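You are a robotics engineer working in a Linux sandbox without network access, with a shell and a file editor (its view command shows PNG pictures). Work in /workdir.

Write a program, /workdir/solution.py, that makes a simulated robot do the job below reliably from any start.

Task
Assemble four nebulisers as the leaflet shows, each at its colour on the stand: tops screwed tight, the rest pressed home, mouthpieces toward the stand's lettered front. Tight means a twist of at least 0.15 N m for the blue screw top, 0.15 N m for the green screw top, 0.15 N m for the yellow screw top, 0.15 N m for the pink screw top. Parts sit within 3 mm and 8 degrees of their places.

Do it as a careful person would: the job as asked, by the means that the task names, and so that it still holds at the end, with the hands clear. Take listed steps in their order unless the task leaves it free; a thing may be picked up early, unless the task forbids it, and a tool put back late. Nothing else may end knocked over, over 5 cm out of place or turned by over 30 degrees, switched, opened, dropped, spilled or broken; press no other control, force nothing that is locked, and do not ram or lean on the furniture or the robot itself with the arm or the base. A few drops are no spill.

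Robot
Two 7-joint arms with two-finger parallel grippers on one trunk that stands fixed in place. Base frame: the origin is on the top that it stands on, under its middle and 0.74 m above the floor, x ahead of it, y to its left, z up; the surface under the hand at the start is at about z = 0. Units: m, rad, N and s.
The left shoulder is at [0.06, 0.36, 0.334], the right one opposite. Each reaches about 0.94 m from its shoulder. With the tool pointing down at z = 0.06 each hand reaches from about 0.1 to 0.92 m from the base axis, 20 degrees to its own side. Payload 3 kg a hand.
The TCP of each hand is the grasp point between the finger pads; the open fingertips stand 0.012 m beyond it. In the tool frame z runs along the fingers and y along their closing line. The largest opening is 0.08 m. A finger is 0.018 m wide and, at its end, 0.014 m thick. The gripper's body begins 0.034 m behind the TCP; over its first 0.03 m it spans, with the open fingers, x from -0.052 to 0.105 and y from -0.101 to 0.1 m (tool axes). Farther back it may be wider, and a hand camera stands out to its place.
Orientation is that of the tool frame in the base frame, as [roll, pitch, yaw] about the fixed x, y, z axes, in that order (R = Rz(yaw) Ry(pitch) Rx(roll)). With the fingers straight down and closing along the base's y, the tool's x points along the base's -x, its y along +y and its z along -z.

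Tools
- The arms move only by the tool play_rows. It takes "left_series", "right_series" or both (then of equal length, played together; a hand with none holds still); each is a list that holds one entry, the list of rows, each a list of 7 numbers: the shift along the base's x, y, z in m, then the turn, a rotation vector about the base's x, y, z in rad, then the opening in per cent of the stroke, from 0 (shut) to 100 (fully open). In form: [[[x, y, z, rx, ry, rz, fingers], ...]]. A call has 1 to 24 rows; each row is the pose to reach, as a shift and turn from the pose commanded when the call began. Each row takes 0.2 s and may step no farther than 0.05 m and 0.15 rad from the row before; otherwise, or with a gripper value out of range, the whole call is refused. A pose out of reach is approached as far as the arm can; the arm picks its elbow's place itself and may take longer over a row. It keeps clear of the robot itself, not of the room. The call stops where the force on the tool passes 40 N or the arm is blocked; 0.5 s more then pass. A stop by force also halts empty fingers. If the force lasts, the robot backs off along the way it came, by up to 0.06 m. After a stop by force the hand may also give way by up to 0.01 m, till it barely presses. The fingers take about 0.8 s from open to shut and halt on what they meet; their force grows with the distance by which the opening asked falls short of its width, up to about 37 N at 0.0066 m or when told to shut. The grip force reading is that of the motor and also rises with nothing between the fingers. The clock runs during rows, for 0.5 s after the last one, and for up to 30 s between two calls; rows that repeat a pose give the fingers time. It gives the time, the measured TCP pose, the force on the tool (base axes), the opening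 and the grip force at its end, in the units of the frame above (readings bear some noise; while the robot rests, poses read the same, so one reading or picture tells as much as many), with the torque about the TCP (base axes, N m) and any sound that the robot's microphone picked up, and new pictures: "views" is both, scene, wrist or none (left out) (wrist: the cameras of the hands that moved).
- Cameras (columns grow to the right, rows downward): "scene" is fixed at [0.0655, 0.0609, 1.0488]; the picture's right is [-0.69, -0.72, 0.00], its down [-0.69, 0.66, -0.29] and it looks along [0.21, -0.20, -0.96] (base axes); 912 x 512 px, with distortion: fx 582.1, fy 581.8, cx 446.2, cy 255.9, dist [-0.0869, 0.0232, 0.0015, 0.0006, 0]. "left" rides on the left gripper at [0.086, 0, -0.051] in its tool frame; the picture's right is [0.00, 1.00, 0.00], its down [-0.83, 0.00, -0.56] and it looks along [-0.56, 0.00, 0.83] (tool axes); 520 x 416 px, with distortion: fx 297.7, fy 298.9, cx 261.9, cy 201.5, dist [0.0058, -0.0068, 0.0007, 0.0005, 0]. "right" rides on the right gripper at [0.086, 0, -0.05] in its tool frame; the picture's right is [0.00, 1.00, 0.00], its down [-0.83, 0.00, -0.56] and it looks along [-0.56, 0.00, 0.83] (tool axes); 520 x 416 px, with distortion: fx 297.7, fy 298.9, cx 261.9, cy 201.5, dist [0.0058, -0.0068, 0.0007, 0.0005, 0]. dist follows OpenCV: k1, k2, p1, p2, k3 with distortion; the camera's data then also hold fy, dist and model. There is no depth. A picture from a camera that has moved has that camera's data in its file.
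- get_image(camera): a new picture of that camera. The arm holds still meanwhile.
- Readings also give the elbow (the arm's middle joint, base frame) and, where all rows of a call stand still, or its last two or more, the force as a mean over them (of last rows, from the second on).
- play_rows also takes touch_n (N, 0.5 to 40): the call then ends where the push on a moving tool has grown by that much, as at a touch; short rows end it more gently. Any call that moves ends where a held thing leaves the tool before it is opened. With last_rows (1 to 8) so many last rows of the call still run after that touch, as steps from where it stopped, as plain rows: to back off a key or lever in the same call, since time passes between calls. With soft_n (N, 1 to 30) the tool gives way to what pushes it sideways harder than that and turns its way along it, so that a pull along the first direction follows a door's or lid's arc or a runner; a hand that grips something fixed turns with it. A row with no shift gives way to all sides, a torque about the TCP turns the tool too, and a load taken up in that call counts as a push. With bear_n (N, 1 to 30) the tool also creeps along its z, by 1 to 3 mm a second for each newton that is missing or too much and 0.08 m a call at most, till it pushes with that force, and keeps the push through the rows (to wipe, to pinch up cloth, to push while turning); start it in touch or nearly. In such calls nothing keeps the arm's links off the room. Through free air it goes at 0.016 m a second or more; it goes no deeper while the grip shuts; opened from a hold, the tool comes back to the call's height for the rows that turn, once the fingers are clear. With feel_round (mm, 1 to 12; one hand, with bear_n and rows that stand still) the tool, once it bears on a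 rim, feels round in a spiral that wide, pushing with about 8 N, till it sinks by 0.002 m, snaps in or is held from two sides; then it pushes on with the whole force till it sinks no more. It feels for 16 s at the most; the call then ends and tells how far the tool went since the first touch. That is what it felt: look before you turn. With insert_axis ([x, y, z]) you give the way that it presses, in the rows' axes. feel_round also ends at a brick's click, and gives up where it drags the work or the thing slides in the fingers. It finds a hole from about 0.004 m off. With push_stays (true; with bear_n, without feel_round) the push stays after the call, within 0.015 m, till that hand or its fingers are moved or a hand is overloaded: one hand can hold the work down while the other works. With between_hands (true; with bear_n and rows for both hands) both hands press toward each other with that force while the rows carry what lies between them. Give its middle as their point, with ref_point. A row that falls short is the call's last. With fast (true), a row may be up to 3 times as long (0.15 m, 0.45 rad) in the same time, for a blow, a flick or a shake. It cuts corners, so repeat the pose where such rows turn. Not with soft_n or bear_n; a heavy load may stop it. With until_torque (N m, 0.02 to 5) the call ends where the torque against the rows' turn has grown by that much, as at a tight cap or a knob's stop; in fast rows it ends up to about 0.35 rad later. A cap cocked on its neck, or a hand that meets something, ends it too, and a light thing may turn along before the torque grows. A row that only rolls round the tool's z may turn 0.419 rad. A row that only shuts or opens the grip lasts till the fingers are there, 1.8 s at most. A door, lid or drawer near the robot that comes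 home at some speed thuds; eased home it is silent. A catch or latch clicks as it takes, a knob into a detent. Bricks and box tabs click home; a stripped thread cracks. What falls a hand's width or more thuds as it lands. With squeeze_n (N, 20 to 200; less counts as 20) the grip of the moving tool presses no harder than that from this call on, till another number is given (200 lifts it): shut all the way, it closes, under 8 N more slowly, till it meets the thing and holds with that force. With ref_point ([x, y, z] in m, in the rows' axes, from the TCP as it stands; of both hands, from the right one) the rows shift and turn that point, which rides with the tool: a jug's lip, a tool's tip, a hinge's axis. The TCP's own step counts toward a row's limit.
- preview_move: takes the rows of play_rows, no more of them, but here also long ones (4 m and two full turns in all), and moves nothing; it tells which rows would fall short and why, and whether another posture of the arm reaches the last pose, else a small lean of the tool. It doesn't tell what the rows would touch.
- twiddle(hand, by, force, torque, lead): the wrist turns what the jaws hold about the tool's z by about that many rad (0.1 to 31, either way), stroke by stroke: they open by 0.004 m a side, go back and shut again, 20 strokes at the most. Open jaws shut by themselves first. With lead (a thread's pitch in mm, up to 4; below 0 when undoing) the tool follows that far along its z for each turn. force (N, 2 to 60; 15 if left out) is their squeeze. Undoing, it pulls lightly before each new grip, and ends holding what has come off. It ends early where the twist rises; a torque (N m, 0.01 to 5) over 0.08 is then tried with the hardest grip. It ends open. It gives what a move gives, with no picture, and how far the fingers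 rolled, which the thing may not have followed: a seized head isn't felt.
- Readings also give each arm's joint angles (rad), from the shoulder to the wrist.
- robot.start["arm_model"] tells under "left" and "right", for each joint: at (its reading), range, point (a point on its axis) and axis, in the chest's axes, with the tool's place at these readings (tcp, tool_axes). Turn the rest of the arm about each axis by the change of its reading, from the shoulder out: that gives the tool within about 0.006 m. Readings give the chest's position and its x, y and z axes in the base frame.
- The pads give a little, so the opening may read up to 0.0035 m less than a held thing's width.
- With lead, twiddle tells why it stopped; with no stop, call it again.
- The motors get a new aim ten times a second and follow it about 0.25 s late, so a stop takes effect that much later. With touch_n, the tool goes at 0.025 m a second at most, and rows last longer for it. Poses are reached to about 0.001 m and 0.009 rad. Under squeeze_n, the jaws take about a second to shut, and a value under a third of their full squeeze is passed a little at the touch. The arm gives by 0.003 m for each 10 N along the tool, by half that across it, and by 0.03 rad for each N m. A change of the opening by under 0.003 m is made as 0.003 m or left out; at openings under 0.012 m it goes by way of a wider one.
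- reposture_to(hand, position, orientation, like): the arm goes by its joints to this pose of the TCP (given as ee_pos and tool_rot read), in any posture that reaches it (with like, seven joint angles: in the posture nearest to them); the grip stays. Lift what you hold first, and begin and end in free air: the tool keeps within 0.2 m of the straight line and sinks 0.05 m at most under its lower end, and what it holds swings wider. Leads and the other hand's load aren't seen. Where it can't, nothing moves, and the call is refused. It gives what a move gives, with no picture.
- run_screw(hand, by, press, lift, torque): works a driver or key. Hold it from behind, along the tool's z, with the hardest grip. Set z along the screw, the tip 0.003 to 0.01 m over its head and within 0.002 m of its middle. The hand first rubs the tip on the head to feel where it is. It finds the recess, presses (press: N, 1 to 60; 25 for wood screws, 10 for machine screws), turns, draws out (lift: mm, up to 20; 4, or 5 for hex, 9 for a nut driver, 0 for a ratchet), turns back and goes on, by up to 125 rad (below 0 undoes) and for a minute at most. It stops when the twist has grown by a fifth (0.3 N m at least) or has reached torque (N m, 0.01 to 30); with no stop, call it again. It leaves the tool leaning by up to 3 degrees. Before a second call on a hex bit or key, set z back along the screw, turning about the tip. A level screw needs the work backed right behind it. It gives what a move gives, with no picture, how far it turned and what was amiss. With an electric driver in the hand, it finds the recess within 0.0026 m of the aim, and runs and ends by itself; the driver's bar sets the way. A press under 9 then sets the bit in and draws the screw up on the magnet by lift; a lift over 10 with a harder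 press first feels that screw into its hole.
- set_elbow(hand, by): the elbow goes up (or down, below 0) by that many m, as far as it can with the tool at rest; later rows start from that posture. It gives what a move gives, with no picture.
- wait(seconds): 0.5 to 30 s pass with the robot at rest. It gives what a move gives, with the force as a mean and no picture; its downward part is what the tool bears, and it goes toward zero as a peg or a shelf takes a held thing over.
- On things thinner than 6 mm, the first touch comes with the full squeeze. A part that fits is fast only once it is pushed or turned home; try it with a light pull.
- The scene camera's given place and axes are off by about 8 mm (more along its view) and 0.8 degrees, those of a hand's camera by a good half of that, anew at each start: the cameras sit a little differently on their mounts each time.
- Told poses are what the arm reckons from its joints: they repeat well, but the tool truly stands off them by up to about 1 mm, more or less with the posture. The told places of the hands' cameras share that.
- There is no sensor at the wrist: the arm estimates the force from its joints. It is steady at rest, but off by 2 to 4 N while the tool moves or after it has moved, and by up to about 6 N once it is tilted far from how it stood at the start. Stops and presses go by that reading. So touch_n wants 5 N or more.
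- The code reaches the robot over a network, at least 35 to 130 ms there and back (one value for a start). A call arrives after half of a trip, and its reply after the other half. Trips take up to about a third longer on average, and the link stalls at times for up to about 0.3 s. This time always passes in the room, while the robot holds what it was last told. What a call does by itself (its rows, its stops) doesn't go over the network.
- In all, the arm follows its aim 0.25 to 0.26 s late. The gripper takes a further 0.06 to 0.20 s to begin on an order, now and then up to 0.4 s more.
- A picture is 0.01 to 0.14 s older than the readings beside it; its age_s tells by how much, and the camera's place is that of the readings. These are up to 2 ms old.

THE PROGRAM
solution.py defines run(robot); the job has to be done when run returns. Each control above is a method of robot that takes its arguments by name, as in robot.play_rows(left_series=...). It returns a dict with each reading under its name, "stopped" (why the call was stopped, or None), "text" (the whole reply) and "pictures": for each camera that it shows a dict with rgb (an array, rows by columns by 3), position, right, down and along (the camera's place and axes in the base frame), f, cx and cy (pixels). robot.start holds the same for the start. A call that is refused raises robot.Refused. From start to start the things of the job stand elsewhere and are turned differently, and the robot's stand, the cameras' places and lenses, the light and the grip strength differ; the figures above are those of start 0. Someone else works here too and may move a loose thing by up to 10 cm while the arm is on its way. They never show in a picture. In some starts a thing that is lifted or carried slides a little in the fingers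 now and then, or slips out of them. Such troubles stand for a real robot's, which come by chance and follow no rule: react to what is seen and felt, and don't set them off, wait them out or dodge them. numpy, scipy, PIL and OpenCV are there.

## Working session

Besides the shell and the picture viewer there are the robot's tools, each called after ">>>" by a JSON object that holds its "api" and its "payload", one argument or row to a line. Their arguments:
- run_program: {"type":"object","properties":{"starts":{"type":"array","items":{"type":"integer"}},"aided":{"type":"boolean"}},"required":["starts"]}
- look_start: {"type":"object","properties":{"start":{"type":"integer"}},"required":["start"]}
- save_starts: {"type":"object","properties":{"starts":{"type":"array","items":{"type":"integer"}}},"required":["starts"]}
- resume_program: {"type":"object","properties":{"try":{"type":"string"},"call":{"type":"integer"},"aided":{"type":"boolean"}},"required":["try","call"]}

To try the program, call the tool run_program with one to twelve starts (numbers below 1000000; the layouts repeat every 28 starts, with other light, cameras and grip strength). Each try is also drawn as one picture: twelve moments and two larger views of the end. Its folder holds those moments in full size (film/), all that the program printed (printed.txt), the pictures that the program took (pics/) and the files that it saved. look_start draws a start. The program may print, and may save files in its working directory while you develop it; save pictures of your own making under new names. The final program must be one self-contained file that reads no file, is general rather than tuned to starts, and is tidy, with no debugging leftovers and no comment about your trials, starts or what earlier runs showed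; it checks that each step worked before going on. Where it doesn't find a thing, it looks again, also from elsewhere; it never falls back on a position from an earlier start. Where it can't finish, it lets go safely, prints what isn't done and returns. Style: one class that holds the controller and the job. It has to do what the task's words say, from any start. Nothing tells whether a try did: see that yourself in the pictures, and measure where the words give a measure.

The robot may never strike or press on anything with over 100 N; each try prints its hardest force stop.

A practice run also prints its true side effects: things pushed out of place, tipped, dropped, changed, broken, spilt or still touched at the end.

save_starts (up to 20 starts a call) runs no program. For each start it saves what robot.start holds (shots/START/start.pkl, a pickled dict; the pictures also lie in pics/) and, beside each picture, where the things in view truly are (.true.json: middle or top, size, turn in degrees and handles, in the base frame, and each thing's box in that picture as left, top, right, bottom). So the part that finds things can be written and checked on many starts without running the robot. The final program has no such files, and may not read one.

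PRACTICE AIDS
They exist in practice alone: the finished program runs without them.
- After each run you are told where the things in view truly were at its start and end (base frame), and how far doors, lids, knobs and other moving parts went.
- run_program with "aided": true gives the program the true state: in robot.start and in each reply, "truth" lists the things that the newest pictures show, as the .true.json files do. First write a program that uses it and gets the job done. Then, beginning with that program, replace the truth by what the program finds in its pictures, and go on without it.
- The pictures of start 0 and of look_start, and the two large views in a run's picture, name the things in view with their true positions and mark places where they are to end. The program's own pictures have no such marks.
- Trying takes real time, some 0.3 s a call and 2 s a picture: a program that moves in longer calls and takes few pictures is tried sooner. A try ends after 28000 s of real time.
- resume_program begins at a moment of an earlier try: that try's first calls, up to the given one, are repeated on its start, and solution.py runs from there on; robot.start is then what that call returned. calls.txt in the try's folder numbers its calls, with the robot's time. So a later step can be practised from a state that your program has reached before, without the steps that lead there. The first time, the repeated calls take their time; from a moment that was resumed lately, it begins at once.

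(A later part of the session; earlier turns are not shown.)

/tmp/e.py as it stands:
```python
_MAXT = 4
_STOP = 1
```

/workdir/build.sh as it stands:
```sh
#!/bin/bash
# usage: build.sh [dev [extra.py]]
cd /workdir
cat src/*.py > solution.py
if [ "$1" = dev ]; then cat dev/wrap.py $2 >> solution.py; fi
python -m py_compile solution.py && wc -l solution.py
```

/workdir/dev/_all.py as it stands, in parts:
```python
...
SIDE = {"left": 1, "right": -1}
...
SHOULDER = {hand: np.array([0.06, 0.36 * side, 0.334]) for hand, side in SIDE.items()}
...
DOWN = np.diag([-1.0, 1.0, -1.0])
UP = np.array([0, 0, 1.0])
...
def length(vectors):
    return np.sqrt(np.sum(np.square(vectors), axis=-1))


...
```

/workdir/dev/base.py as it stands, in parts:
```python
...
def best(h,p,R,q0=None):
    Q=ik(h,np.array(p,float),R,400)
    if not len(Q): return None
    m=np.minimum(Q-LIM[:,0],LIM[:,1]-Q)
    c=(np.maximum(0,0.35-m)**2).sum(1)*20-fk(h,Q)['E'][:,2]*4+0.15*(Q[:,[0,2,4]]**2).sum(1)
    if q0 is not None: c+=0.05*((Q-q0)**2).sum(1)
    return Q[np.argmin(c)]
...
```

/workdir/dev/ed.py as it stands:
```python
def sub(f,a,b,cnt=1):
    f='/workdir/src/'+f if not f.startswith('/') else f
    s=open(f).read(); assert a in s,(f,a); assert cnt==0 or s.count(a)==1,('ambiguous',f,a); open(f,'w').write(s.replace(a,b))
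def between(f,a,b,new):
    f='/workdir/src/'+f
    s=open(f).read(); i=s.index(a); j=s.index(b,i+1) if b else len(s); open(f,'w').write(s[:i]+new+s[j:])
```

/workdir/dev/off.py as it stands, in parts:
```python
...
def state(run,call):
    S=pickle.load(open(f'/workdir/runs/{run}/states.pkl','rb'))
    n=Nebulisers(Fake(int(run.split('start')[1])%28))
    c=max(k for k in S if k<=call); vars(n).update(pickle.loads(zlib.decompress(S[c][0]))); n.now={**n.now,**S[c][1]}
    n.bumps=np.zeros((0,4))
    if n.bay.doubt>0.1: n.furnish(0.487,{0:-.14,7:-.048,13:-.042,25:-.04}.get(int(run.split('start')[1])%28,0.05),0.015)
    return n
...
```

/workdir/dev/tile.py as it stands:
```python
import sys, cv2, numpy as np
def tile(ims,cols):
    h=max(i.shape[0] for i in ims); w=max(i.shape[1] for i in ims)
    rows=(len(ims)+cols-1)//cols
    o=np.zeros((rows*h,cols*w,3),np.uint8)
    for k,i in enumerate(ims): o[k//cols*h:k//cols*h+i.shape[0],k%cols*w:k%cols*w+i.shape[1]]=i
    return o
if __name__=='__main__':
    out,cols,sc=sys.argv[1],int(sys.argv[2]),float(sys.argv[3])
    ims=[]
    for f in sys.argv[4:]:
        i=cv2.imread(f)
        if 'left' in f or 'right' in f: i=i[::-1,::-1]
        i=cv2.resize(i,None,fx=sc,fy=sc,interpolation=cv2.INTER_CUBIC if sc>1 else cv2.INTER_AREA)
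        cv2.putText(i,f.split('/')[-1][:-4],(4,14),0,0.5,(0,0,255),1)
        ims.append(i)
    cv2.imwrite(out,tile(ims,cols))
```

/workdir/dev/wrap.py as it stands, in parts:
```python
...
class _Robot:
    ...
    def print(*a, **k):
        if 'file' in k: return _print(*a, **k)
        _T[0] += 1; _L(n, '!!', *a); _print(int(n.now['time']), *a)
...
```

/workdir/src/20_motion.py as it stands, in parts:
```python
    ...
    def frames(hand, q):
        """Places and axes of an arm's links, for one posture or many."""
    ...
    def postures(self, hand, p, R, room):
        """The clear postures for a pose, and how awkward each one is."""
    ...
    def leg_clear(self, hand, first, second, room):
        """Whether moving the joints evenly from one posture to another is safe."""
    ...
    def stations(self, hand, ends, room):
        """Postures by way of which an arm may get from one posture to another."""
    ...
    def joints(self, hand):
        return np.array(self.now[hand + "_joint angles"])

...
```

```bash
cd /workdir && python - <<'E'
exec(open('/workdir/dev/ed.py').read())
between('20_motion.py','    def stations(self, hand, ends, room):','        queue, done = ','''    def stations(self, hand, q, room):
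        """Postures by way of which an arm may leave a posture or come to it."""
        f = self.frames(hand, q)
        outward = (f.p - SHOULDER[hand]) * [1, 1, 0]
        freer = outward * max(0, 0.34 / length(outward) - 1) + [min(0, 0.42 - f.p[0]), 0, 0]
        nodes = []
        for shift in (0.05 * UP, 0.12 * UP, 0.05 * UP + freer, 0.16 * UP + freer):
            near, cost = self.postures(hand, f.p + shift, f.R, room)
            nodes += list(near[np.argsort(cost + 4 * length(near - q))[:1]])
        for height, (x, y) in product((0.2, 0.33), ((0.36, 0.33), (0.34, 0.1), (0.27, 0.57))):
            near, cost = self.postures(hand, np.array([x, y * SIDE[hand], height]), DOWN, room)
            nodes += [np.append(best[:6], q[6]) for best in near[np.argsort(cost)[:1]]]
        # With the upper arm upright, the first and third joints can turn against each other on the spot.
        upright = (np.array([q[0], 0, heading - q[0], 2.15, 0, 1.0, q[6]]) for heading in (0.95, -0.95))
        return nodes + [q for q in upright if abs(q[2]) < self.limits[hand][1][2] - 0.02]

    def route(self, hand, goal, refused):
        """Postures from the present one to the goal, joined by safe legs other than the refused ones."""
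        room = self.room()
        nodes = [self.joints(hand), goal]
        if not refused and self.leg_clear(hand, *nodes, room):
            return nodes
        nodes += self.stations(hand, nodes[0], room) + self.stations(hand, goal, room) + list(self.trail[hand])
''')
E
cat > /tmp/t11.py <<'E'
exec(open('/workdir/dev/off.py').read())
n=state('032_start29',362); h='left'
n.rest={h:np.array([-0.9, -0.62, 0, 2.7, 0, 1.06, -0.8]) for h in SIDE}
for g in ([1.88, 0.66, -1.63, 2.93, 1.25, 0.7, -0.94],[1.88, 0.65, -1.64, 2.93, 1.25, 0.7, -1.72],[1.86, 1.05, -1.55, 2.91, 1.46, 1.06, 0.03],[1.88, 0.65, -1.64, 2.93, 1.24, 0.69, -2.5]):
    t=time.time(); r=n.route(h,np.array(g),[]); print(None if r is None else np.column_stack([r,n.frames(h,r).p]),time.time()-t)
E
python /tmp/t11.py; python /tmp/t10.py | tail -3
```

```text
[[-0.07  0.08 -0.51  2.88  0.04  0.2  -1.14  0.34  0.56  0.07]
 [-0.3  -0.39 -0.34  2.86 -0.26  0.68 -0.94  0.34  0.56  0.19]
 [ 1.88  0.   -0.93  2.15  0.    1.   -0.94  0.37 -0.08  0.3 ]
 [ 1.88  0.66 -1.63  2.93  1.25  0.7  -0.94  0.36  0.39  0.1 ]] 0.38873815536499023
[[-0.07  0.08 -0.51  2.88  0.04  0.2  -1.14  0.34  0.56  0.07]
 [ 0.42 -0.29  0.36  2.76  0.16  0.67 -1.14  0.34  0.1   0.2 ]
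 [ 1.88  0.   -0.93  2.15  0.    1.   -1.72  0.37 -0.08  0.3 ]
 [ 1.88  0.65 -1.64  2.93  1.25  0.7  -1.72  0.36  0.39  0.1 ]] 0.3800983428955078
None 0.40198588371276855
[[-0.07  0.08 -0.51  2.88  0.04  0.2  -1.14  0.34  0.56  0.07]
 [ 0.42 -0.29  0.36  2.76  0.16  0.67 -1.14  0.34  0.1   0.2 ]
 [ 1.88  0.   -0.93  2.15  0.    1.   -2.5   0.37 -0.08  0.3 ]
 [ 1.88  0.65 -1.64  2.93  1.24  0.69 -2.5   0.36  0.39  0.1 ]] 0.37112855911254883
22 10 19 [] 1s
24 10 18 [] 1s
26 10 18 [] 1s
```

```bash
cd /workdir && echo "_MAXT = 8" > /tmp/e.py; ./build.sh dev /tmp/e.py; du -sh runs; df -h /workdir | tail -1
```

```text
1686 solution.py
552M	runs
/dev/vda        252G  2.1G   80G   3% /
```

>>> {"api": "run_program", "payload": {
  "starts": [28,29,34,35,36,38,39,40,41,42,49,50],
  "aided": true
}}

```text
start 28: the program ran to its end; ended at 1542 s after 861 calls; force stops 0; side effects: none; picture: runs/033_start28/film.png
truly, at the start (base frame, m): nebuliser stand middle [0.236, -0.189, 0.017], turned 159.0 degrees; jet cone middle [0.28, -0.495, 0.023], turned -90.0 degrees; jet cone middle [0.268, 0.23, 0.023], turned -93.0 degrees; jet cone middle [0.355, -0.555, 0.023], turned -90.0 degrees; jet cone middle [0.335, 0.106, 0.023], turned -93.0 degrees; blue nebuliser cup middle [0.339, 0.166, 0.025], turned -93.0 degrees; blue screw top middle [0.414, 0.161, 0.024], turned -93.0 degrees; blue valve chamber middle [0.43, -0.375, 0.024], turned -90.0 degrees; blue mouthpiece middle [0.253, 0.111, 0.03], turned -93.0 degrees; green nebuliser cup middle [0.355, -0.435, 0.025], turned -90.0 degrees; green screw top middle [0.43, -0.495, 0.024], turned -90.0 degrees; green valve chamber middle [0.332, 0.046, 0.024], turned -93.0 degrees; green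 mouthpiece middle [0.273, -0.375, 0.03], turned -90.0 degrees; yellow nebuliser cup middle [0.41, 0.101, 0.025], turned -93.0 degrees; yellow screw top middle [0.264, 0.17, 0.024], turned -93.0 degrees; yellow valve chamber middle [0.355, -0.375, 0.024], turned -90.0 degrees
truly, at the end (base frame, m): nebuliser stand middle [0.232, -0.191, 0.017], turned 158.0 degrees; blue nebuliser cup middle [0.337, -0.234, 0.043], turned -162.0 degrees; blue screw top middle [0.337, -0.234, 0.072], turned -170.0 degrees; blue valve chamber middle [0.337, -0.234, 0.097], turned -81.0 degrees; blue mouthpiece middle [0.34, -0.227, 0.13], turned 158.0 degrees; green nebuliser cup middle [0.266, -0.206, 0.043], turned -127.0 degrees; green screw top middle [0.266, -0.206, 0.072], turned -170.0 degrees; green valve chamber middle [0.266, -0.206, 0.097], turned 140.0 degrees; green mouthpiece middle [0.269, -0.2, 0.13], turned 157.0 degrees; yellow nebuliser cup middle [0.196, -0.178, 0.043], turned 62.0 degrees; yellow screw top middle [0.196, -0.178, 0.072], turned -114.0 degrees; yellow valve chamber middle [0.196, -0.178, 0.097], turned -81.0 degrees; yellow infant mask middle [0.196, -0.178, 0.127], turned -37.0 degrees; pink nebuliser cup middle [0.125, -0.15, 0.043], turned -116.0 degrees; pink screw top middle [0.125, -0.15, 0.072], turned -74.0 degrees; pink valve chamber middle [0.125, -0.15, 0.097], turned -127.0 degrees

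start 29: the program ran to its end; ended at 1779 s after 1037 calls; force stops 0; side effects: none; picture: runs/033_start29/film.png
truly, at the start (base frame, m): nebuliser stand middle [0.277, 0.06, 0.017], turned -88.0 degrees; jet cone middle [0.28, 0.455, 0.023], turned -90.0 degrees; jet cone middle [0.355, -0.355, 0.023], turned -90.0 degrees; jet cone middle [0.355, 0.335, 0.023], turned -90.0 degrees; blue nebuliser cup middle [0.355, 0.395, 0.025], turned -90.0 degrees; blue screw top middle [0.43, 0.395, 0.024], turned -90.0 degrees; blue valve chamber middle [0.43, -0.175, 0.024], turned -90.0 degrees; blue mouthpiece middle [0.273, 0.335, 0.03], turned -90.0 degrees; green nebuliser cup middle [0.355, -0.235, 0.025], turned -90.0 degrees; green screw top middle [0.43, -0.295, 0.024], turned -90.0 degrees; green valve chamber middle [0.355, 0.275, 0.024], turned -90.0 degrees; green mouthpiece middle [0.268, -0.174, 0.017], turned 43.0 degrees; yellow nebuliser cup middle [0.43, 0.335, 0.025], turned -90.0 degrees; yellow screw top middle [0.28, 0.395, 0.024], turned -90.0 degrees; yellow valve chamber middle [0.355, -0.175, 0.024], turned -90.0 degrees; yellow infant mask middle [0.43, -0.355, 0.027], turned -90.0 degrees
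truly, at the end (base frame, m): nebuliser stand middle [0.275, 0.058, 0.017], turned -87.0 degrees; blue nebuliser cup middle [0.272, 0.172, 0.043], turned 165.0 degrees; blue screw top middle [0.272, 0.172, 0.072], turned -121.0 degrees; blue valve chamber middle [0.272, 0.172, 0.097], turned -118.0 degrees; blue mouthpiece middle [0.264, 0.171, 0.13], turned -87.0 degrees; green nebuliser cup middle [0.275, 0.096, 0.043], turned 162.0 degrees; green screw top middle [0.275, 0.096, 0.072], turned 170.0 degrees; green valve chamber middle [0.275, 0.096, 0.097], turned -177.0 degrees; green mouthpiece middle [0.267, 0.095, 0.13], turned -86.0 degrees; yellow nebuliser cup middle [0.279, 0.02, 0.043], turned 144.0 degrees; yellow screw top middle [0.279, 0.02, 0.072], turned 144.0 degrees; yellow valve chamber middle [0.279, 0.02, 0.097], turned -102.0 degrees; yellow infant mask middle [0.279, 0.02, 0.127], turned -118.0 degrees; pink nebuliser cup middle [0.282, -0.056, 0.043], turned 142.0 degrees; pink screw top middle [0.282, -0.056, 0.072], turned 149.0 degrees; pink valve chamber middle [0.282, -0.056, 0.097], turned -88.0 degrees
206 blue cup: a part is not where it was
1196 pink top: a part is not where it was

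start 34: the program ran to its end; ended at 1436 s after 863 calls; force stops 1, the hardest at 46 N; side effects: none; picture: runs/033_start34/film.png
truly, at the start (base frame, m): nebuliser stand middle [0.275, -0.047, 0.017], turned 22.0 degrees; jet cone middle [0.191, -0.432, 0.019], turned 157.0 degrees; jet cone middle [0.256, 0.367, 0.023], turned -93.0 degrees; jet cone middle [0.355, -0.455, 0.023], turned -90.0 degrees; jet cone middle [0.326, 0.244, 0.023], turned -93.0 degrees; blue nebuliser cup middle [0.328, 0.303, 0.025], turned -93.0 degrees; blue screw top middle [0.403, 0.3, 0.024], turned -93.0 degrees; blue valve chamber middle [0.43, -0.275, 0.024], turned -90.0 degrees; blue mouthpiece middle [0.243, 0.247, 0.03], turned -93.0 degrees; green nebuliser cup middle [0.355, -0.335, 0.025], turned -90.0 degrees; green screw top middle [0.43, -0.395, 0.024], turned -90.0 degrees; green valve chamber middle [0.323, 0.184, 0.024], turned -93.0 degrees; green mouthpiece middle [0.273, -0.275, 0.03], turned -90.0 degrees; yellow nebuliser cup middle [0.4, 0.24, 0.025], turned -93.0 degrees; yellow screw top middle [0.253, 0.307, 0.024], turned -93.0 degrees; yellow valve chamber middle [0.355, -0.275, 0.024], turned -90.0 degrees
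truly, at the end (base frame, m): nebuliser stand middle [0.274, -0.046, 0.017], turned 22.0 degrees; blue nebuliser cup middle [0.168, -0.087, 0.043], turned -106.0 degrees; blue screw top middle [0.168, -0.087, 0.072], turned 7.0 degrees; blue mouthpiece middle [0.171, -0.094, 0.13], turned 22.0 degrees; green nebuliser cup middle [0.238, -0.059, 0.043], turned -44.0 degrees; green screw top middle [0.238, -0.059, 0.072], turned -105.0 degrees; green valve chamber middle [0.238, -0.059, 0.097], turned -71.0 degrees; green mouthpiece middle [0.241, -0.066, 0.13], turned 21.0 degrees; yellow nebuliser cup middle [0.308, -0.03, 0.043], turned -107.0 degrees; yellow screw top middle [0.308, -0.03, 0.072], turned 161.0 degrees; yellow valve chamber middle [0.308, -0.03, 0.097], turned -53.0 degrees; yellow infant mask middle [0.308, -0.03, 0.127], turned -68.0 degrees; pink nebuliser cup middle [0.379, -0.002, 0.043], turned 91.0 degrees; pink screw top middle [0.379, -0.002, 0.072], turned 166.0 degrees; pink valve chamber middle [0.379, -0.002, 0.097], turned -71.0 degrees; pink infant mask middle [0.379, -0.002, 0.127], turned 80.0 degrees

start 35: the program ran to its end; ended at 1649 s after 1017 calls; force stops 0; side effects: none; picture: runs/033_start35/film.png
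truly, at the start (base frame, m): nebuliser stand middle [0.275, -0.05, 0.017], turned -90.0 degrees; jet cone middle [0.114, -0.463, 0.019], turned -170.0 degrees; jet cone middle [0.355, -0.455, 0.023], turned -90.0 degrees; jet cone middle [0.342, 0.252, 0.023], turned -88.0 degrees; blue nebuliser cup middle [0.34, 0.312, 0.025], turned -88.0 degrees; blue screw top middle [0.415, 0.315, 0.024], turned -88.0 degrees; blue valve chamber middle [0.43, -0.275, 0.024], turned -90.0 degrees; green nebuliser cup middle [0.355, -0.335, 0.025], turned -90.0 degrees; green screw top middle [0.43, -0.395, 0.024], turned -90.0 degrees; green valve chamber middle [0.344, 0.192, 0.024], turned -88.0 degrees; green mouthpiece middle [0.273, -0.275, 0.03], turned -90.0 degrees; yellow nebuliser cup middle [0.417, 0.255, 0.025], turned -88.0 degrees; yellow valve chamber middle [0.355, -0.275, 0.024], turned -90.0 degrees; yellow infant mask middle [0.43, -0.455, 0.027], turned -90.0 degrees; pink nebuliser cup middle [0.194, -0.393, 0.021], turned 123.0 degrees; pink screw top middle [0.28, -0.335, 0.024], turned -90.0 degrees
truly, at the end (base frame, m): nebuliser stand middle [0.273, -0.051, 0.017], turned -90.0 degrees; blue nebuliser cup middle [0.275, 0.063, 0.043], turned -144.0 degrees; blue screw top middle [0.275, 0.063, 0.072], turned 152.0 degrees; blue valve chamber middle [0.275, 0.063, 0.097], turned -135.0 degrees; blue mouthpiece middle [0.268, 0.063, 0.13], turned -90.0 degrees; green valve chamber middle [0.275, -0.013, 0.097], turned -178.0 degrees; green mouthpiece middle [0.268, -0.013, 0.13], turned -90.0 degrees; yellow valve chamber middle [0.275, -0.089, 0.097], turned -45.0 degrees; yellow infant mask middle [0.275, -0.089, 0.127], turned -165.0 degrees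; pink nebuliser cup middle [0.275, -0.165, 0.043], turned 20.0 degrees; pink screw top middle [0.275, -0.165, 0.072], turned -130.0 degrees; pink valve chamber middle [0.275, -0.165, 0.097], turned -177.0 degrees; pink infant mask middle [0.275, -0.165, 0.127], turned -171.0 degrees; teal pyjama top middle [0.14, -0.664, 0.031], its own corners (two of the hem, then the upper outer ends) [[0.07, -0.667, 0.002], [0.131, -0.666, 0.002], [0.17, -0.761, 0.001], [0.083, -0.584, 0.005]], the middle of its top edge [0.224, -0.663, 0.003], 19% lying open; rinsed parts tray middle [0.355, -0.365, 0.007], turned -90.0 degrees
198 green cup: a part slipped out of the fingers
1378 green mouthpiece: the part is out of reach
1422 green mouthpiece: the part is out of reach

start 36: the program ran to its end; ended at 1811 s after 1069 calls; force stops 1, the hardest at 50 N; side effects: none; picture: runs/033_start36/film.png
truly, at the start (base frame, m): nebuliser stand middle [0.272, 0.051, 0.017], turned -94.0 degrees; jet cone middle [0.249, -0.352, 0.023], turned -45.0 degrees; jet cone middle [0.28, 0.455, 0.023], turned -90.0 degrees; jet cone middle [0.355, -0.355, 0.023], turned -90.0 degrees; jet cone middle [0.355, 0.335, 0.023], turned -90.0 degrees; blue nebuliser cup middle [0.355, 0.395, 0.025], turned -90.0 degrees; blue screw top middle [0.43, 0.395, 0.024], turned -90.0 degrees; blue valve chamber middle [0.43, -0.175, 0.024], turned -90.0 degrees; blue mouthpiece middle [0.273, 0.335, 0.03], turned -90.0 degrees; green nebuliser cup middle [0.355, -0.235, 0.025], turned -90.0 degrees; green screw top middle [0.43, -0.295, 0.024], turned -90.0 degrees; green valve chamber middle [0.355, 0.275, 0.024], turned -90.0 degrees; green mouthpiece middle [0.296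, -0.16, 0.017], turned 90.0 degrees; yellow nebuliser cup middle [0.43, 0.335, 0.025], turned -90.0 degrees; yellow screw top middle [0.28, 0.395, 0.024], turned -90.0 degrees; yellow valve chamber middle [0.355, -0.175, 0.024], turned -90.0 degrees
truly, at the end (base frame, m): nebuliser stand middle [0.267, 0.047, 0.017], turned -93.0 degrees; blue nebuliser cup middle [0.276, 0.161, 0.043], turned 168.0 degrees; blue screw top middle [0.276, 0.161, 0.072], turned -163.0 degrees; blue valve chamber middle [0.276, 0.161, 0.097], turned -124.0 degrees; blue mouthpiece middle [0.268, 0.161, 0.13], turned -93.0 degrees; green nebuliser cup middle [0.272, 0.085, 0.043], turned 171.0 degrees; green screw top middle [0.272, 0.085, 0.072], turned 141.0 degrees; green valve chamber middle [0.272, 0.085, 0.097], turned 177.0 degrees; green mouthpiece middle [0.264, 0.085, 0.13], turned -93.0 degrees; yellow nebuliser cup middle [0.267, 0.009, 0.043], turned 137.0 degrees; yellow screw top middle [0.267, 0.009, 0.072], turned 154.0 degrees; yellow valve chamber middle [0.267, 0.009, 0.097], turned -93.0 degrees; yellow infant mask middle [0.267, 0.009, 0.127], turned -138.0 degrees; pink nebuliser cup middle [0.263, -0.067, 0.043], turned 4.0 degrees; pink screw top middle [0.263, -0.067, 0.072], turned 171.0 degrees; pink valve chamber middle [0.263, -0.067, 0.097], turned -123.0 degrees
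232 blue cup: a part is not where it was
371 blue cup: there is nowhere to put the part

start 38: the program ran to its end; ended at 1735 s after 1020 calls; force stops 0; side effects: none; picture: runs/033_start38/film.png
truly, at the start (base frame, m): nebuliser stand middle [0.282, 0.053, 0.017], turned -89.0 degrees; jet cone middle [0.178, -0.317, 0.019], turned -8.0 degrees; jet cone middle [0.262, 0.449, 0.023], turned -88.0 degrees; jet cone middle [0.355, -0.355, 0.023], turned -90.0 degrees; jet cone middle [0.341, 0.331, 0.023], turned -88.0 degrees; blue nebuliser cup middle [0.339, 0.391, 0.025], turned -88.0 degrees; blue screw top middle [0.414, 0.393, 0.024], turned -88.0 degrees; blue valve chamber middle [0.43, -0.175, 0.024], turned -90.0 degrees; blue mouthpiece middle [0.259, 0.328, 0.03], turned -88.0 degrees; green nebuliser cup middle [0.355, -0.235, 0.025], turned -90.0 degrees; green screw top middle [0.43, -0.295, 0.024], turned -90.0 degrees; green valve chamber middle [0.343, 0.271, 0.024], turned -88.0 degrees; green mouthpiece middle [0.265, -0.157, 0.017], turned -75.0 degrees; yellow nebuliser cup middle [0.416, 0.333, 0.025], turned -88.0 degrees; yellow screw top middle [0.264, 0.389, 0.024], turned -88.0 degrees; yellow valve chamber middle [0.355, -0.175, 0.024], turned -90.0 degrees
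truly, at the end (base frame, m): nebuliser stand middle [0.281, 0.053, 0.017], turned -89.0 degrees; blue nebuliser cup middle [0.281, 0.167, 0.043], turned -167.0 degrees; blue screw top middle [0.281, 0.167, 0.072], turned -167.0 degrees; blue valve chamber middle [0.281, 0.167, 0.097], turned -119.0 degrees; blue mouthpiece middle [0.273, 0.167, 0.13], turned -89.0 degrees; green nebuliser cup middle [0.282, 0.091, 0.043], turned 149.0 degrees; green screw top middle [0.282, 0.091, 0.072], turned 151.0 degrees; green valve chamber middle [0.282, 0.091, 0.097], turned -177.0 degrees; green mouthpiece middle [0.275, 0.091, 0.13], turned -89.0 degrees; yellow screw top middle [0.284, 0.015, 0.072], turned -173.0 degrees; yellow valve chamber middle [0.284, 0.015, 0.097], turned -29.0 degrees; yellow infant mask middle [0.284, 0.015, 0.127], turned -119.0 degrees; pink nebuliser cup middle [0.285, -0.061, 0.043], turned -169.0 degrees; pink screw top middle [0.285, -0.061, 0.072], turned 150.0 degrees; pink valve chamber middle [0.285, -0.061, 0.097], turned -162.0 degrees; pink infant mask middle [0.285, -0.061, 0.127], turned -161.0 degrees
217 blue cup: a part is not where it was
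493 green cone: a part is not where it was

start 39: the program ran to its end; ended at 1466 s after 872 calls; force stops 0; side effects: none; picture: runs/033_start39/film.png
truly, at the start (base frame, m): nebuliser stand middle [0.277, 0.05, 0.017], turned -163.0 degrees; jet cone middle [0.176, -0.43, 0.019], turned 31.0 degrees; jet cone middle [0.252, 0.385, 0.023], turned -86.0 degrees; jet cone middle [0.348, -0.407, 0.023], turned -90.0 degrees; jet cone middle [0.336, 0.271, 0.023], turned -86.0 degrees; blue nebuliser cup middle [0.331, 0.331, 0.025], turned -86.0 degrees; blue screw top middle [0.406, 0.336, 0.024], turned -86.0 degrees; blue valve chamber middle [0.421, -0.227, 0.024], turned -90.0 degrees; blue mouthpiece middle [0.253, 0.265, 0.03], turned -86.0 degrees; green nebuliser cup middle [0.347, -0.287, 0.025], turned -90.0 degrees; green screw top middle [0.422, -0.347, 0.024], turned -90.0 degrees; green valve chamber middle [0.34, 0.211, 0.024], turned -86.0 degrees; green mouthpiece middle [0.264, -0.228, 0.03], turned -90.0 degrees; yellow nebuliser cup middle [0.41, 0.277, 0.025], turned -86.0 degrees; yellow screw top middle [0.256, 0.326, 0.024], turned -86.0 degrees; yellow valve chamber middle [0.346, -0.227, 0.024], turned -90.0 degrees
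truly, at the end (base frame, m): nebuliser stand middle [0.277, 0.051, 0.017], turned -164.0 degrees; blue nebuliser cup middle [0.386, 0.081, 0.043], turned -145.0 degrees; blue screw top middle [0.386, 0.081, 0.072], turned 64.0 degrees; blue valve chamber middle [0.386, 0.081, 0.097], turned -133.0 degrees; blue mouthpiece middle [0.384, 0.088, 0.13], turned -164.0 degrees; green nebuliser cup middle [0.314, 0.06, 0.043], turned -109.0 degrees; green screw top middle [0.314, 0.06, 0.072], turned 63.0 degrees; green valve chamber middle [0.314, 0.06, 0.097], turned 155.0 degrees; green mouthpiece middle [0.312, 0.067, 0.13], turned -164.0 degrees; yellow nebuliser cup middle [0.241, 0.038, 0.043], turned 75.0 degrees; yellow screw top middle [0.241, 0.038, 0.072], turned -61.0 degrees; yellow valve chamber middle [0.241, 0.038, 0.097], turned -29.0 degrees; yellow infant mask middle [0.241, 0.038, 0.127], turned -103.0 degrees; pink screw top middle [0.168, 0.017, 0.072], turned -118.0 degrees; pink valve chamber middle [0.168, 0.017, 0.097], turned -175.0 degrees; pink infant mask middle [0.168, 0.017, 0.127], turned 111.0 degrees

start 40: the program ran to its end; ended at 1391 s after 846 calls; force stops 0; side effects: none; picture: runs/033_start40/film.png
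truly, at the start (base frame, m): nebuliser stand middle [0.264, -0.018, 0.017], turned -178.0 degrees; jet cone middle [0.223, -0.341, 0.019], turned 157.0 degrees; jet cone middle [0.27, 0.452, 0.023], turned -96.0 degrees; jet cone middle [0.355, -0.355, 0.023], turned -90.0 degrees; jet cone middle [0.333, 0.326, 0.023], turned -96.0 degrees; blue nebuliser cup middle [0.339, 0.386, 0.025], turned -96.0 degrees; blue screw top middle [0.413, 0.378, 0.024], turned -96.0 degrees; blue valve chamber middle [0.43, -0.175, 0.024], turned -90.0 degrees; blue mouthpiece middle [0.251, 0.334, 0.03], turned -96.0 degrees; green nebuliser cup middle [0.355, -0.235, 0.025], turned -90.0 degrees; green screw top middle [0.43, -0.295, 0.024], turned -90.0 degrees; green valve chamber middle [0.327, 0.266, 0.024], turned -96.0 degrees; green mouthpiece middle [0.273, -0.175, 0.03], turned -90.0 degrees; yellow nebuliser cup middle [0.407, 0.319, 0.025], turned -96.0 degrees; yellow screw top middle [0.264, 0.393, 0.024], turned -96.0 degrees; yellow valve chamber middle [0.355, -0.175, 0.024], turned -90.0 degrees
truly, at the end (base frame, m): nebuliser stand middle [0.263, -0.018, 0.017], turned -178.0 degrees; blue nebuliser cup middle [0.377, -0.016, 0.043], turned 172.0 degrees; blue screw top middle [0.377, -0.016, 0.072], turned 127.0 degrees; blue valve chamber middle [0.377, -0.016, 0.097], turned 83.0 degrees; blue mouthpiece middle [0.376, -0.009, 0.13], turned -178.0 degrees; green screw top middle [0.301, -0.019, 0.072], turned 153.0 degrees; green valve chamber middle [0.301, -0.019, 0.097], turned 92.0 degrees; green mouthpiece middle [0.301, -0.011, 0.13], turned -178.0 degrees; yellow nebuliser cup middle [0.225, -0.021, 0.043], turned 72.0 degrees; yellow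 screw top middle [0.225, -0.021, 0.072], turned 102.0 degrees; yellow valve chamber middle [0.225, -0.021, 0.097], turned -103.0 degrees; yellow infant mask middle [0.225, -0.021, 0.127], turned 92.0 degrees; pink screw top middle [0.149, -0.024, 0.072], turned -167.0 degrees; pink valve chamber middle [0.149, -0.024, 0.097], turned -96.0 degrees; pink infant mask middle [0.149, -0.024, 0.127], turned 85.0 degrees; teal pyjama top middle [0.14, -0.564, 0.031], its own corners (two of the hem, then the upper outer ends) [[0.07, -0.567, 0.002], [0.131, -0.566, 0.002], [0.17, -0.661, 0.001], [0.083, -0.484, 0.005]], the middle of its top edge [0.224, -0.563, 0.003], 19% lying open

start 41: the program ran to its end; ended at 1655 s after 969 calls; force stops 0; side effects: none; picture: runs/033_start41/film.png
truly, at the start (base frame, m): nebuliser stand middle [0.287, -0.043, 0.017], turned -90.0 degrees; jet cone middle [0.173, -0.467, 0.019], turned -156.0 degrees; jet cone middle [0.249, 0.365, 0.023], turned -84.0 degrees; jet cone middle [0.355, -0.455, 0.023], turned -90.0 degrees; jet cone middle [0.337, 0.255, 0.023], turned -84.0 degrees; blue nebuliser cup middle [0.331, 0.314, 0.025], turned -84.0 degrees; blue screw top middle [0.405, 0.323, 0.024], turned -84.0 degrees; blue valve chamber middle [0.43, -0.275, 0.024], turned -90.0 degrees; blue mouthpiece middle [0.255, 0.245, 0.03], turned -84.0 degrees; green nebuliser cup middle [0.355, -0.335, 0.025], turned -90.0 degrees; green screw top middle [0.43, -0.395, 0.024], turned -90.0 degrees; green valve chamber middle [0.344, 0.195, 0.024], turned -84.0 degrees; green mouthpiece middle [0.265, -0.268, 0.017], turned -52.0 degrees; yellow nebuliser cup middle [0.412, 0.263, 0.025], turned -84.0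 degrees; yellow screw top middle [0.256, 0.306, 0.024], turned -84.0 degrees; yellow valve chamber middle [0.355, -0.275, 0.024], turned -90.0 degrees
truly, at the end (base frame, m): nebuliser stand middle [0.286, -0.043, 0.017], turned -90.0 degrees; blue screw top middle [0.288, 0.071, 0.072], turned 138.0 degrees; blue valve chamber middle [0.288, 0.071, 0.097], turned -135.0 degrees; blue mouthpiece middle [0.281, 0.071, 0.13], turned -90.0 degrees; green screw top middle [0.288, -0.005, 0.072], turned -58.0 degrees; green valve chamber middle [0.288, -0.005, 0.097], turned -173.0 degrees; green mouthpiece middle [0.281, -0.005, 0.13], turned -90.0 degrees; yellow screw top middle [0.288, -0.081, 0.072], turned -86.0 degrees; yellow valve chamber middle [0.288, -0.081, 0.097], turned -179.0 degrees; yellow infant mask middle [0.288, -0.081, 0.127], turned -29.0 degrees; pink nebuliser cup middle [0.288, -0.157, 0.043], turned 127.0 degrees; pink screw top middle [0.288, -0.157, 0.072], turned -127.0 degrees; pink valve chamber middle [0.288, -0.157, 0.097], turned 159.0 degrees; pink infant mask middle [0.288, -0.157, 0.127], turned -172.0 degrees; teal pyjama top middle [0.14, -0.664, 0.031], its own corners (two of the hem, then the upper outer ends) [[0.07, -0.667, 0.002], [0.131, -0.666, 0.002], [0.17, -0.761, 0.001], [0.083, -0.584, 0.005]], the middle of its top edge [0.224, -0.663, 0.003], 19% lying open; rinsed parts tray middle [0.356, -0.37, 0.007], turned -89.0 degrees
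335 green cup: a part is not where it was

start 42: the program ran to its end; ended at 1609 s after 922 calls; force stops 0; side effects: none; picture: runs/033_start42/film.png
truly, at the start (base frame, m): nebuliser stand middle [0.285, -0.052, 0.017], turned -102.0 degrees; jet cone middle [0.206, -0.428, 0.019], turned 32.0 degrees; jet cone middle [0.253, 0.363, 0.023], turned -87.0 degrees; jet cone middle [0.355, -0.455, 0.023], turned -90.0 degrees; jet cone middle [0.335, 0.248, 0.023], turned -87.0 degrees; blue nebuliser cup middle [0.331, 0.308, 0.025], turned -87.0 degrees; blue screw top middle [0.406, 0.312, 0.024], turned -87.0 degrees; blue valve chamber middle [0.43, -0.275, 0.024], turned -90.0 degrees; blue mouthpiece middle [0.253, 0.243, 0.03], turned -87.0 degrees; green nebuliser cup middle [0.355, -0.335, 0.025], turned -90.0 degrees; green screw top middle [0.43, -0.395, 0.024], turned -90.0 degrees; green valve chamber middle [0.338, 0.188, 0.024], turned -87.0 degrees; green mouthpiece middle [0.273, -0.275, 0.03], turned -90.0 degrees; yellow nebuliser cup middle [0.41, 0.252, 0.025], turned -87.0 degrees; yellow screw top middle [0.256, 0.303, 0.024], turned -87.0 degrees; yellow valve chamber middle [0.355, -0.275, 0.024], turned -90.0 degrees
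truly, at the end (base frame, m): nebuliser stand middle [0.283, -0.052, 0.017], turned -103.0 degrees; blue screw top middle [0.31, 0.059, 0.072], turned 143.0 degrees; blue valve chamber middle [0.31, 0.059, 0.097], turned -133.0 degrees; blue mouthpiece middle [0.302, 0.06, 0.13], turned -103.0 degrees; green screw top middle [0.293, -0.015, 0.072], turned 151.0 degrees; green valve chamber middle [0.293, -0.015, 0.097], turned -144.0 degrees; green mouthpiece middle [0.286, -0.014, 0.13], turned -102.0 degrees; yellow screw top middle [0.277, -0.09, 0.072], turned -20.0 degrees; yellow valve chamber middle [0.277, -0.09, 0.097], turned 167.0 degrees; yellow infant mask middle [0.277, -0.09, 0.127], turned -162.0 degrees; pink screw top middle [0.26, -0.164, 0.072], turned -133.0 degrees; pink valve chamber middle [0.26, -0.164, 0.097], turned -10.0 degrees; pink infant mask middle [0.26, -0.164, 0.127], turned 171.0 degrees; teal pyjama top middle [0.14, -0.664, 0.031], its own corners (two of the hem, then the upper outer ends) [[0.07, -0.667, 0.002], [0.131, -0.666, 0.002], [0.17, -0.761, 0.001], [0.083, -0.584, 0.005]], the middle of its top edge [0.224, -0.663, 0.003], 19% lying open; rinsed parts tray middle [0.355, -0.365, 0.007], turned -90.0 degrees
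499 pink cone: a part is not where it was

start 49: the program ran to its end; ended at 1908 s after 1269 calls; force stops 2, the hardest at 47 N; side effects: none; picture: runs/033_start49/film.png
truly, at the start (base frame, m): nebuliser stand middle [0.287, 0.044, 0.017], turned -110.0 degrees; jet cone middle [0.189, -0.367, 0.019], turned 60.0 degrees; jet cone middle [0.265, 0.45, 0.023], turned -92.0 degrees; jet cone middle [0.355, -0.355, 0.023], turned -90.0 degrees; jet cone middle [0.336, 0.328, 0.023], turned -92.0 degrees; blue nebuliser cup middle [0.338, 0.387, 0.025], turned -92.0 degrees; blue screw top middle [0.412, 0.385, 0.024], turned -92.0 degrees; blue valve chamber middle [0.43, -0.175, 0.024], turned -90.0 degrees; blue mouthpiece middle [0.253, 0.33, 0.03], turned -92.0 degrees; green nebuliser cup middle [0.355, -0.235, 0.025], turned -90.0 degrees; green screw top middle [0.43, -0.295, 0.024], turned -90.0 degrees; green valve chamber middle [0.334, 0.268, 0.024], turned -92.0 degrees; green mouthpiece middle [0.273, -0.175, 0.03], turned -90.0 degrees; yellow nebuliser cup middle [0.41, 0.325, 0.025], turned -92.0 degrees; yellow screw top middle [0.263, 0.39, 0.024], turned -92.0 degrees; yellow valve chamber middle [0.355, -0.175, 0.024], turned -90.0 degrees
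truly, at the end (base frame, m): nebuliser stand middle [0.285, 0.044, 0.017], turned -110.0 degrees; blue nebuliser cup middle [0.326, 0.151, 0.043], turned -151.0 degrees; blue screw top middle [0.326, 0.151, 0.072], turned -138.0 degrees; blue valve chamber middle [0.326, 0.151, 0.097], turned -116.0 degrees; blue mouthpiece middle [0.319, 0.154, 0.13], turned -111.0 degrees; green nebuliser cup middle [0.3, 0.08, 0.043], turned 144.0 degrees; green screw top middle [0.3, 0.08, 0.072], turned 149.0 degrees; green valve chamber middle [0.3, 0.08, 0.097], turned 173.0 degrees; green mouthpiece middle [0.293, 0.082, 0.13], turned -109.0 degrees; yellow screw top middle [0.275, 0.008, 0.072], turned 134.0 degrees; yellow valve chamber middle [0.275, 0.008, 0.097], turned 10.0 degrees; yellow infant mask middle [0.275, 0.008, 0.127], turned -95.0 degrees; pink nebuliser cup middle [0.249, -0.064, 0.043], turned -83.0 degrees; pink screw top middle [0.249, -0.064, 0.072], turned -19.0 degrees; pink valve chamber middle [0.249, -0.064, 0.097], turned -142.0 degrees; pink infant mask middle [0.249, -0.064, 0.127], turned 173.0 degrees
165 blue cup: a part slipped out of the fingers
340 yellow cup: a part is not where it was

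start 50: the program ran to its end; ended at 1523 s after 903 calls; force stops 0; side effects: none; picture: runs/033_start50/film.png
truly, at the start (base frame, m): nebuliser stand middle [0.289, 0.068, 0.017], turned 29.0 degrees; jet cone middle [0.294, -0.335, 0.023], turned -153.0 degrees; jet cone middle [0.274, 0.457, 0.023], turned -94.0 degrees; jet cone middle [0.355, -0.355, 0.023], turned -90.0 degrees; jet cone middle [0.341, 0.332, 0.023], turned -94.0 degrees; blue nebuliser cup middle [0.345, 0.392, 0.025], turned -94.0 degrees; blue screw top middle [0.42, 0.387, 0.024], turned -94.0 degrees; blue valve chamber middle [0.43, -0.175, 0.024], turned -90.0 degrees; blue mouthpiece middle [0.259, 0.337, 0.03], turned -94.0 degrees; green nebuliser cup middle [0.355, -0.235, 0.025], turned -90.0 degrees; green screw top middle [0.43, -0.295, 0.024], turned -90.0 degrees; green valve chamber middle [0.338, 0.272, 0.024], turned -94.0 degrees; green mouthpiece middle [0.293, -0.159, 0.017], turned -56.0 degrees; yellow nebuliser cup middle [0.416, 0.327, 0.025], turned -94.0 degrees; yellow screw top middle [0.271, 0.397, 0.024], turned -94.0 degrees; yellow valve chamber middle [0.355, -0.175, 0.024], turned -90.0 degrees
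truly, at the end (base frame, m): nebuliser stand middle [0.288, 0.069, 0.017], turned 29.0 degrees; blue screw top middle [0.187, 0.015, 0.072], turned 36.0 degrees; blue valve chamber middle [0.187, 0.015, 0.097], turned -62.0 degrees; blue mouthpiece middle [0.191, 0.008, 0.13], turned 30.0 degrees; green screw top middle [0.254, 0.052, 0.072], turned -90.0 degrees; green valve chamber middle [0.254, 0.052, 0.097], turned -64.0 degrees; green mouthpiece middle [0.257, 0.046, 0.13], turned 29.0 degrees; yellow screw top middle [0.32, 0.09, 0.072], turned -109.0 degrees; yellow valve chamber middle [0.32, 0.09, 0.097], turned -61.0 degrees; yellow infant mask middle [0.32, 0.09, 0.127], turned -61.0 degrees; pink nebuliser cup middle [0.386, 0.127, 0.043], turned 85.0 degrees; pink screw top middle [0.386, 0.127, 0.072], turned -124.0 degrees; pink valve chamber middle [0.386, 0.127, 0.097], turned -63.0 degrees; pink infant mask middle [0.386, 0.127, 0.127], turned -64.0 degrees; teal pyjama top middle [0.14, -0.564, 0.031], its own corners (two of the hem, then the upper outer ends) [[0.07, -0.567, 0.002], [0.131, -0.566, 0.002], [0.17, -0.661, 0.001], [0.083, -0.484, 0.005]], the middle of its top edge [0.224, -0.563, 0.003], 19% lying open; washed parts tray middle [0.343, 0.362, 0.007], turned -94.0 degrees
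```

```bash
cd /workdir; for s in 28 29 34 35 36 38 39 40 41 42 49 50; do echo "--- $s: judged $(grep -c ' judge [a-z]* [a-z]* \[' runs/033_start$s/trace.txt) noroute $(grep -c 'no route' runs/033_start$s/trace.txt) refused $(grep -c REFUSED runs/033_start$s/trace.txt) other $(grep -c 'other posture' runs/033_start$s/trace.txt) stock $(grep -c 'stock cpu' runs/033_start$s/trace.txt) gripFalse $(grep -c 'grip False' runs/033_start$s/trace.txt) insFalse $(grep -c 'insert False' runs/033_start$s/trace.txt) pressFalse $(grep -c 'press False' runs/033_start$s/trace.txt) feel $(grep -c 'feel_round' runs/033_start$s/trace.txt)"; grep -h "40 N\|force passed\|passed\|blocked\|thud\|FAILED\|left the tool" runs/033_start$s/trace.txt | cut -c1-260; done
```

```text
--- 28: judged 20 noroute 0 refused 2 other 0 stock 1 gripFalse 0 insFalse 0 pressFalse 0 feel 5
--- 29: judged 20 noroute 0 refused 1 other 0 stock 3 gripFalse 0 insFalse 0 pressFalse 0 feel 5
 110  206.8    refit FAILED green mouthpiece [ 259.4 -149.4   16.4] tilt 90.6 yaw -177.5 sc 0.35/146 truth [('green mouthpiece', [0.268, -0.174, 0.017], 89)]
 661 1196.9    refit FAILED pink top [ 280.  -234.2    3. ] tilt 0.0 yaw 0.0 sc 0.00/134 truth []
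--- 34: judged 20 noroute 0 refused 14 other 0 stock 1 gripFalse 1 insFalse 0 pressFalse 0 feel 0
 622 1108.1    > play_rows r ['bear_n', 'soft_n'] [168.4 -87.3 103.3] F [1.6, 1.1, -0.3] w 0.0328 q7 -0.17 {'stopped': 'stopped in row 11 (right hand): the force on the tool passed its limit at 46 N (the readin', 'heard': 'snap', 'stopped in row 11 (right hand
--- 35: judged 20 noroute 1 refused 2 other 0 stock 4 gripFalse 1 insFalse 0 pressFalse 0 feel 0
 132  198.9    > play_rows r [] [ 355.5 -335.   102.9] F [0.3, -0.1, -0.9] w 0.0 q7 -1.76 {'stopped': 'stopped in row 4 (right hand): the held thing left the tool', 'stopped in row 4 (right hand)': 'the held thing left the tool'}
--- 36: judged 20 noroute 0 refused 0 other 0 stock 3 gripFalse 0 insFalse 1 pressFalse 0 feel 5
 135  232.0    refit FAILED green mouthpiece [185.6 -80.4  14.1] tilt 90.8 yaw 99.5 sc 0.00/158 truth []
 924 1616.3    > play_rows r ['bear_n', 'soft_n'] [262.9 -66.4 104. ] F [-0.7, -0.8, 2.4] w 0.0319 q7 -0.81 {'stopped': 'stopped in row 13 (right hand): the force on the tool passed its limit at 50 N (the readin', 'heard': 'snap', 'stopped in row 13 (right han
--- 38: judged 20 noroute 5 refused 0 other 12 stock 3 gripFalse 8 insFalse 0 pressFalse 0 feel 4
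 119  217.1    refit FAILED green mouthpiece [400.8 128.9   2.6] tilt 0.0 yaw -66.4 sc 0.35/138 truth [('green mouthpiece', [0.395, 0.135, 0.026], 0)]
 323  493.9    refit FAILED white cone [262.5 449.    3.2] tilt 0.0 yaw -0.0 sc 0.00/102 truth []
--- 39: judged 20 noroute 0 refused 0 other 1 stock 1 gripFalse 0 insFalse 0 pressFalse 0 feel 4
--- 40: judged 20 noroute 0 refused 0 other 1 stock 1 gripFalse 0 insFalse 0 pressFalse 0 feel 2
--- 41: judged 20 noroute 0 refused 1 other 0 stock 2 gripFalse 1 insFalse 0 pressFalse 0 feel 3
 203  335.5    refit FAILED green cup [ 357.1 -339.7    3.4] tilt 0.0 yaw -0.0 sc 0.00/120 truth []
--- 42: judged 20 noroute 1 refused 1 other 1 stock 2 gripFalse 1 insFalse 0 pressFalse 0 feel 7
 320  499.2    refit FAILED white cone [ 354.9 -454.1    3.9] tilt 0.0 yaw 0.0 sc 0.08/115 truth []
--- 49: judged 20 noroute 0 refused 26 other 0 stock 3 gripFalse 16 insFalse 0 pressFalse 0 feel 7
 105  165.6    > play_rows l [] [337.7 387.6 102.9] F [0.5, -0.8, -0.5] w 0.0199 q7 -1.77 {'stopped': 'stopped in row 4 (left hand): the held thing left the tool', 'stopped in row 4 (left hand)': 'the held thing left the tool'}
 224  340.6    refit FAILED yellow cup [409.8 325.6   3. ] tilt 0.0 yaw 0.0 sc 0.05/120 truth []
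 871 1279.0    > play_rows l [] [263.6 390.5  38.4] F [-1.8, -0.6, 6.0] w 0.0213 q7 -0.87 {'stopped': 'stopped in row 1 (left hand): the force on the tool passed its limit at 40 N (the readings', 'stopped in row 1 (left hand)': 'the force on the tool passed it
1026 1599.2    > play_rows r ['bear_n', 'soft_n'] [300.8  79.1 103.8] F [-0.1, 1.0, 1.1] w 0.0329 q7 1.75 {'stopped': 'stopped in row 11 (right hand): the force on the tool passed its limit at 47 N (the readin', 'heard': 'snap', 'stopped in row 11 (right hand)
--- 50: judged 20 noroute 0 refused 1 other 1 stock 1 gripFalse 0 insFalse 0 pressFalse 0 feel 2
```

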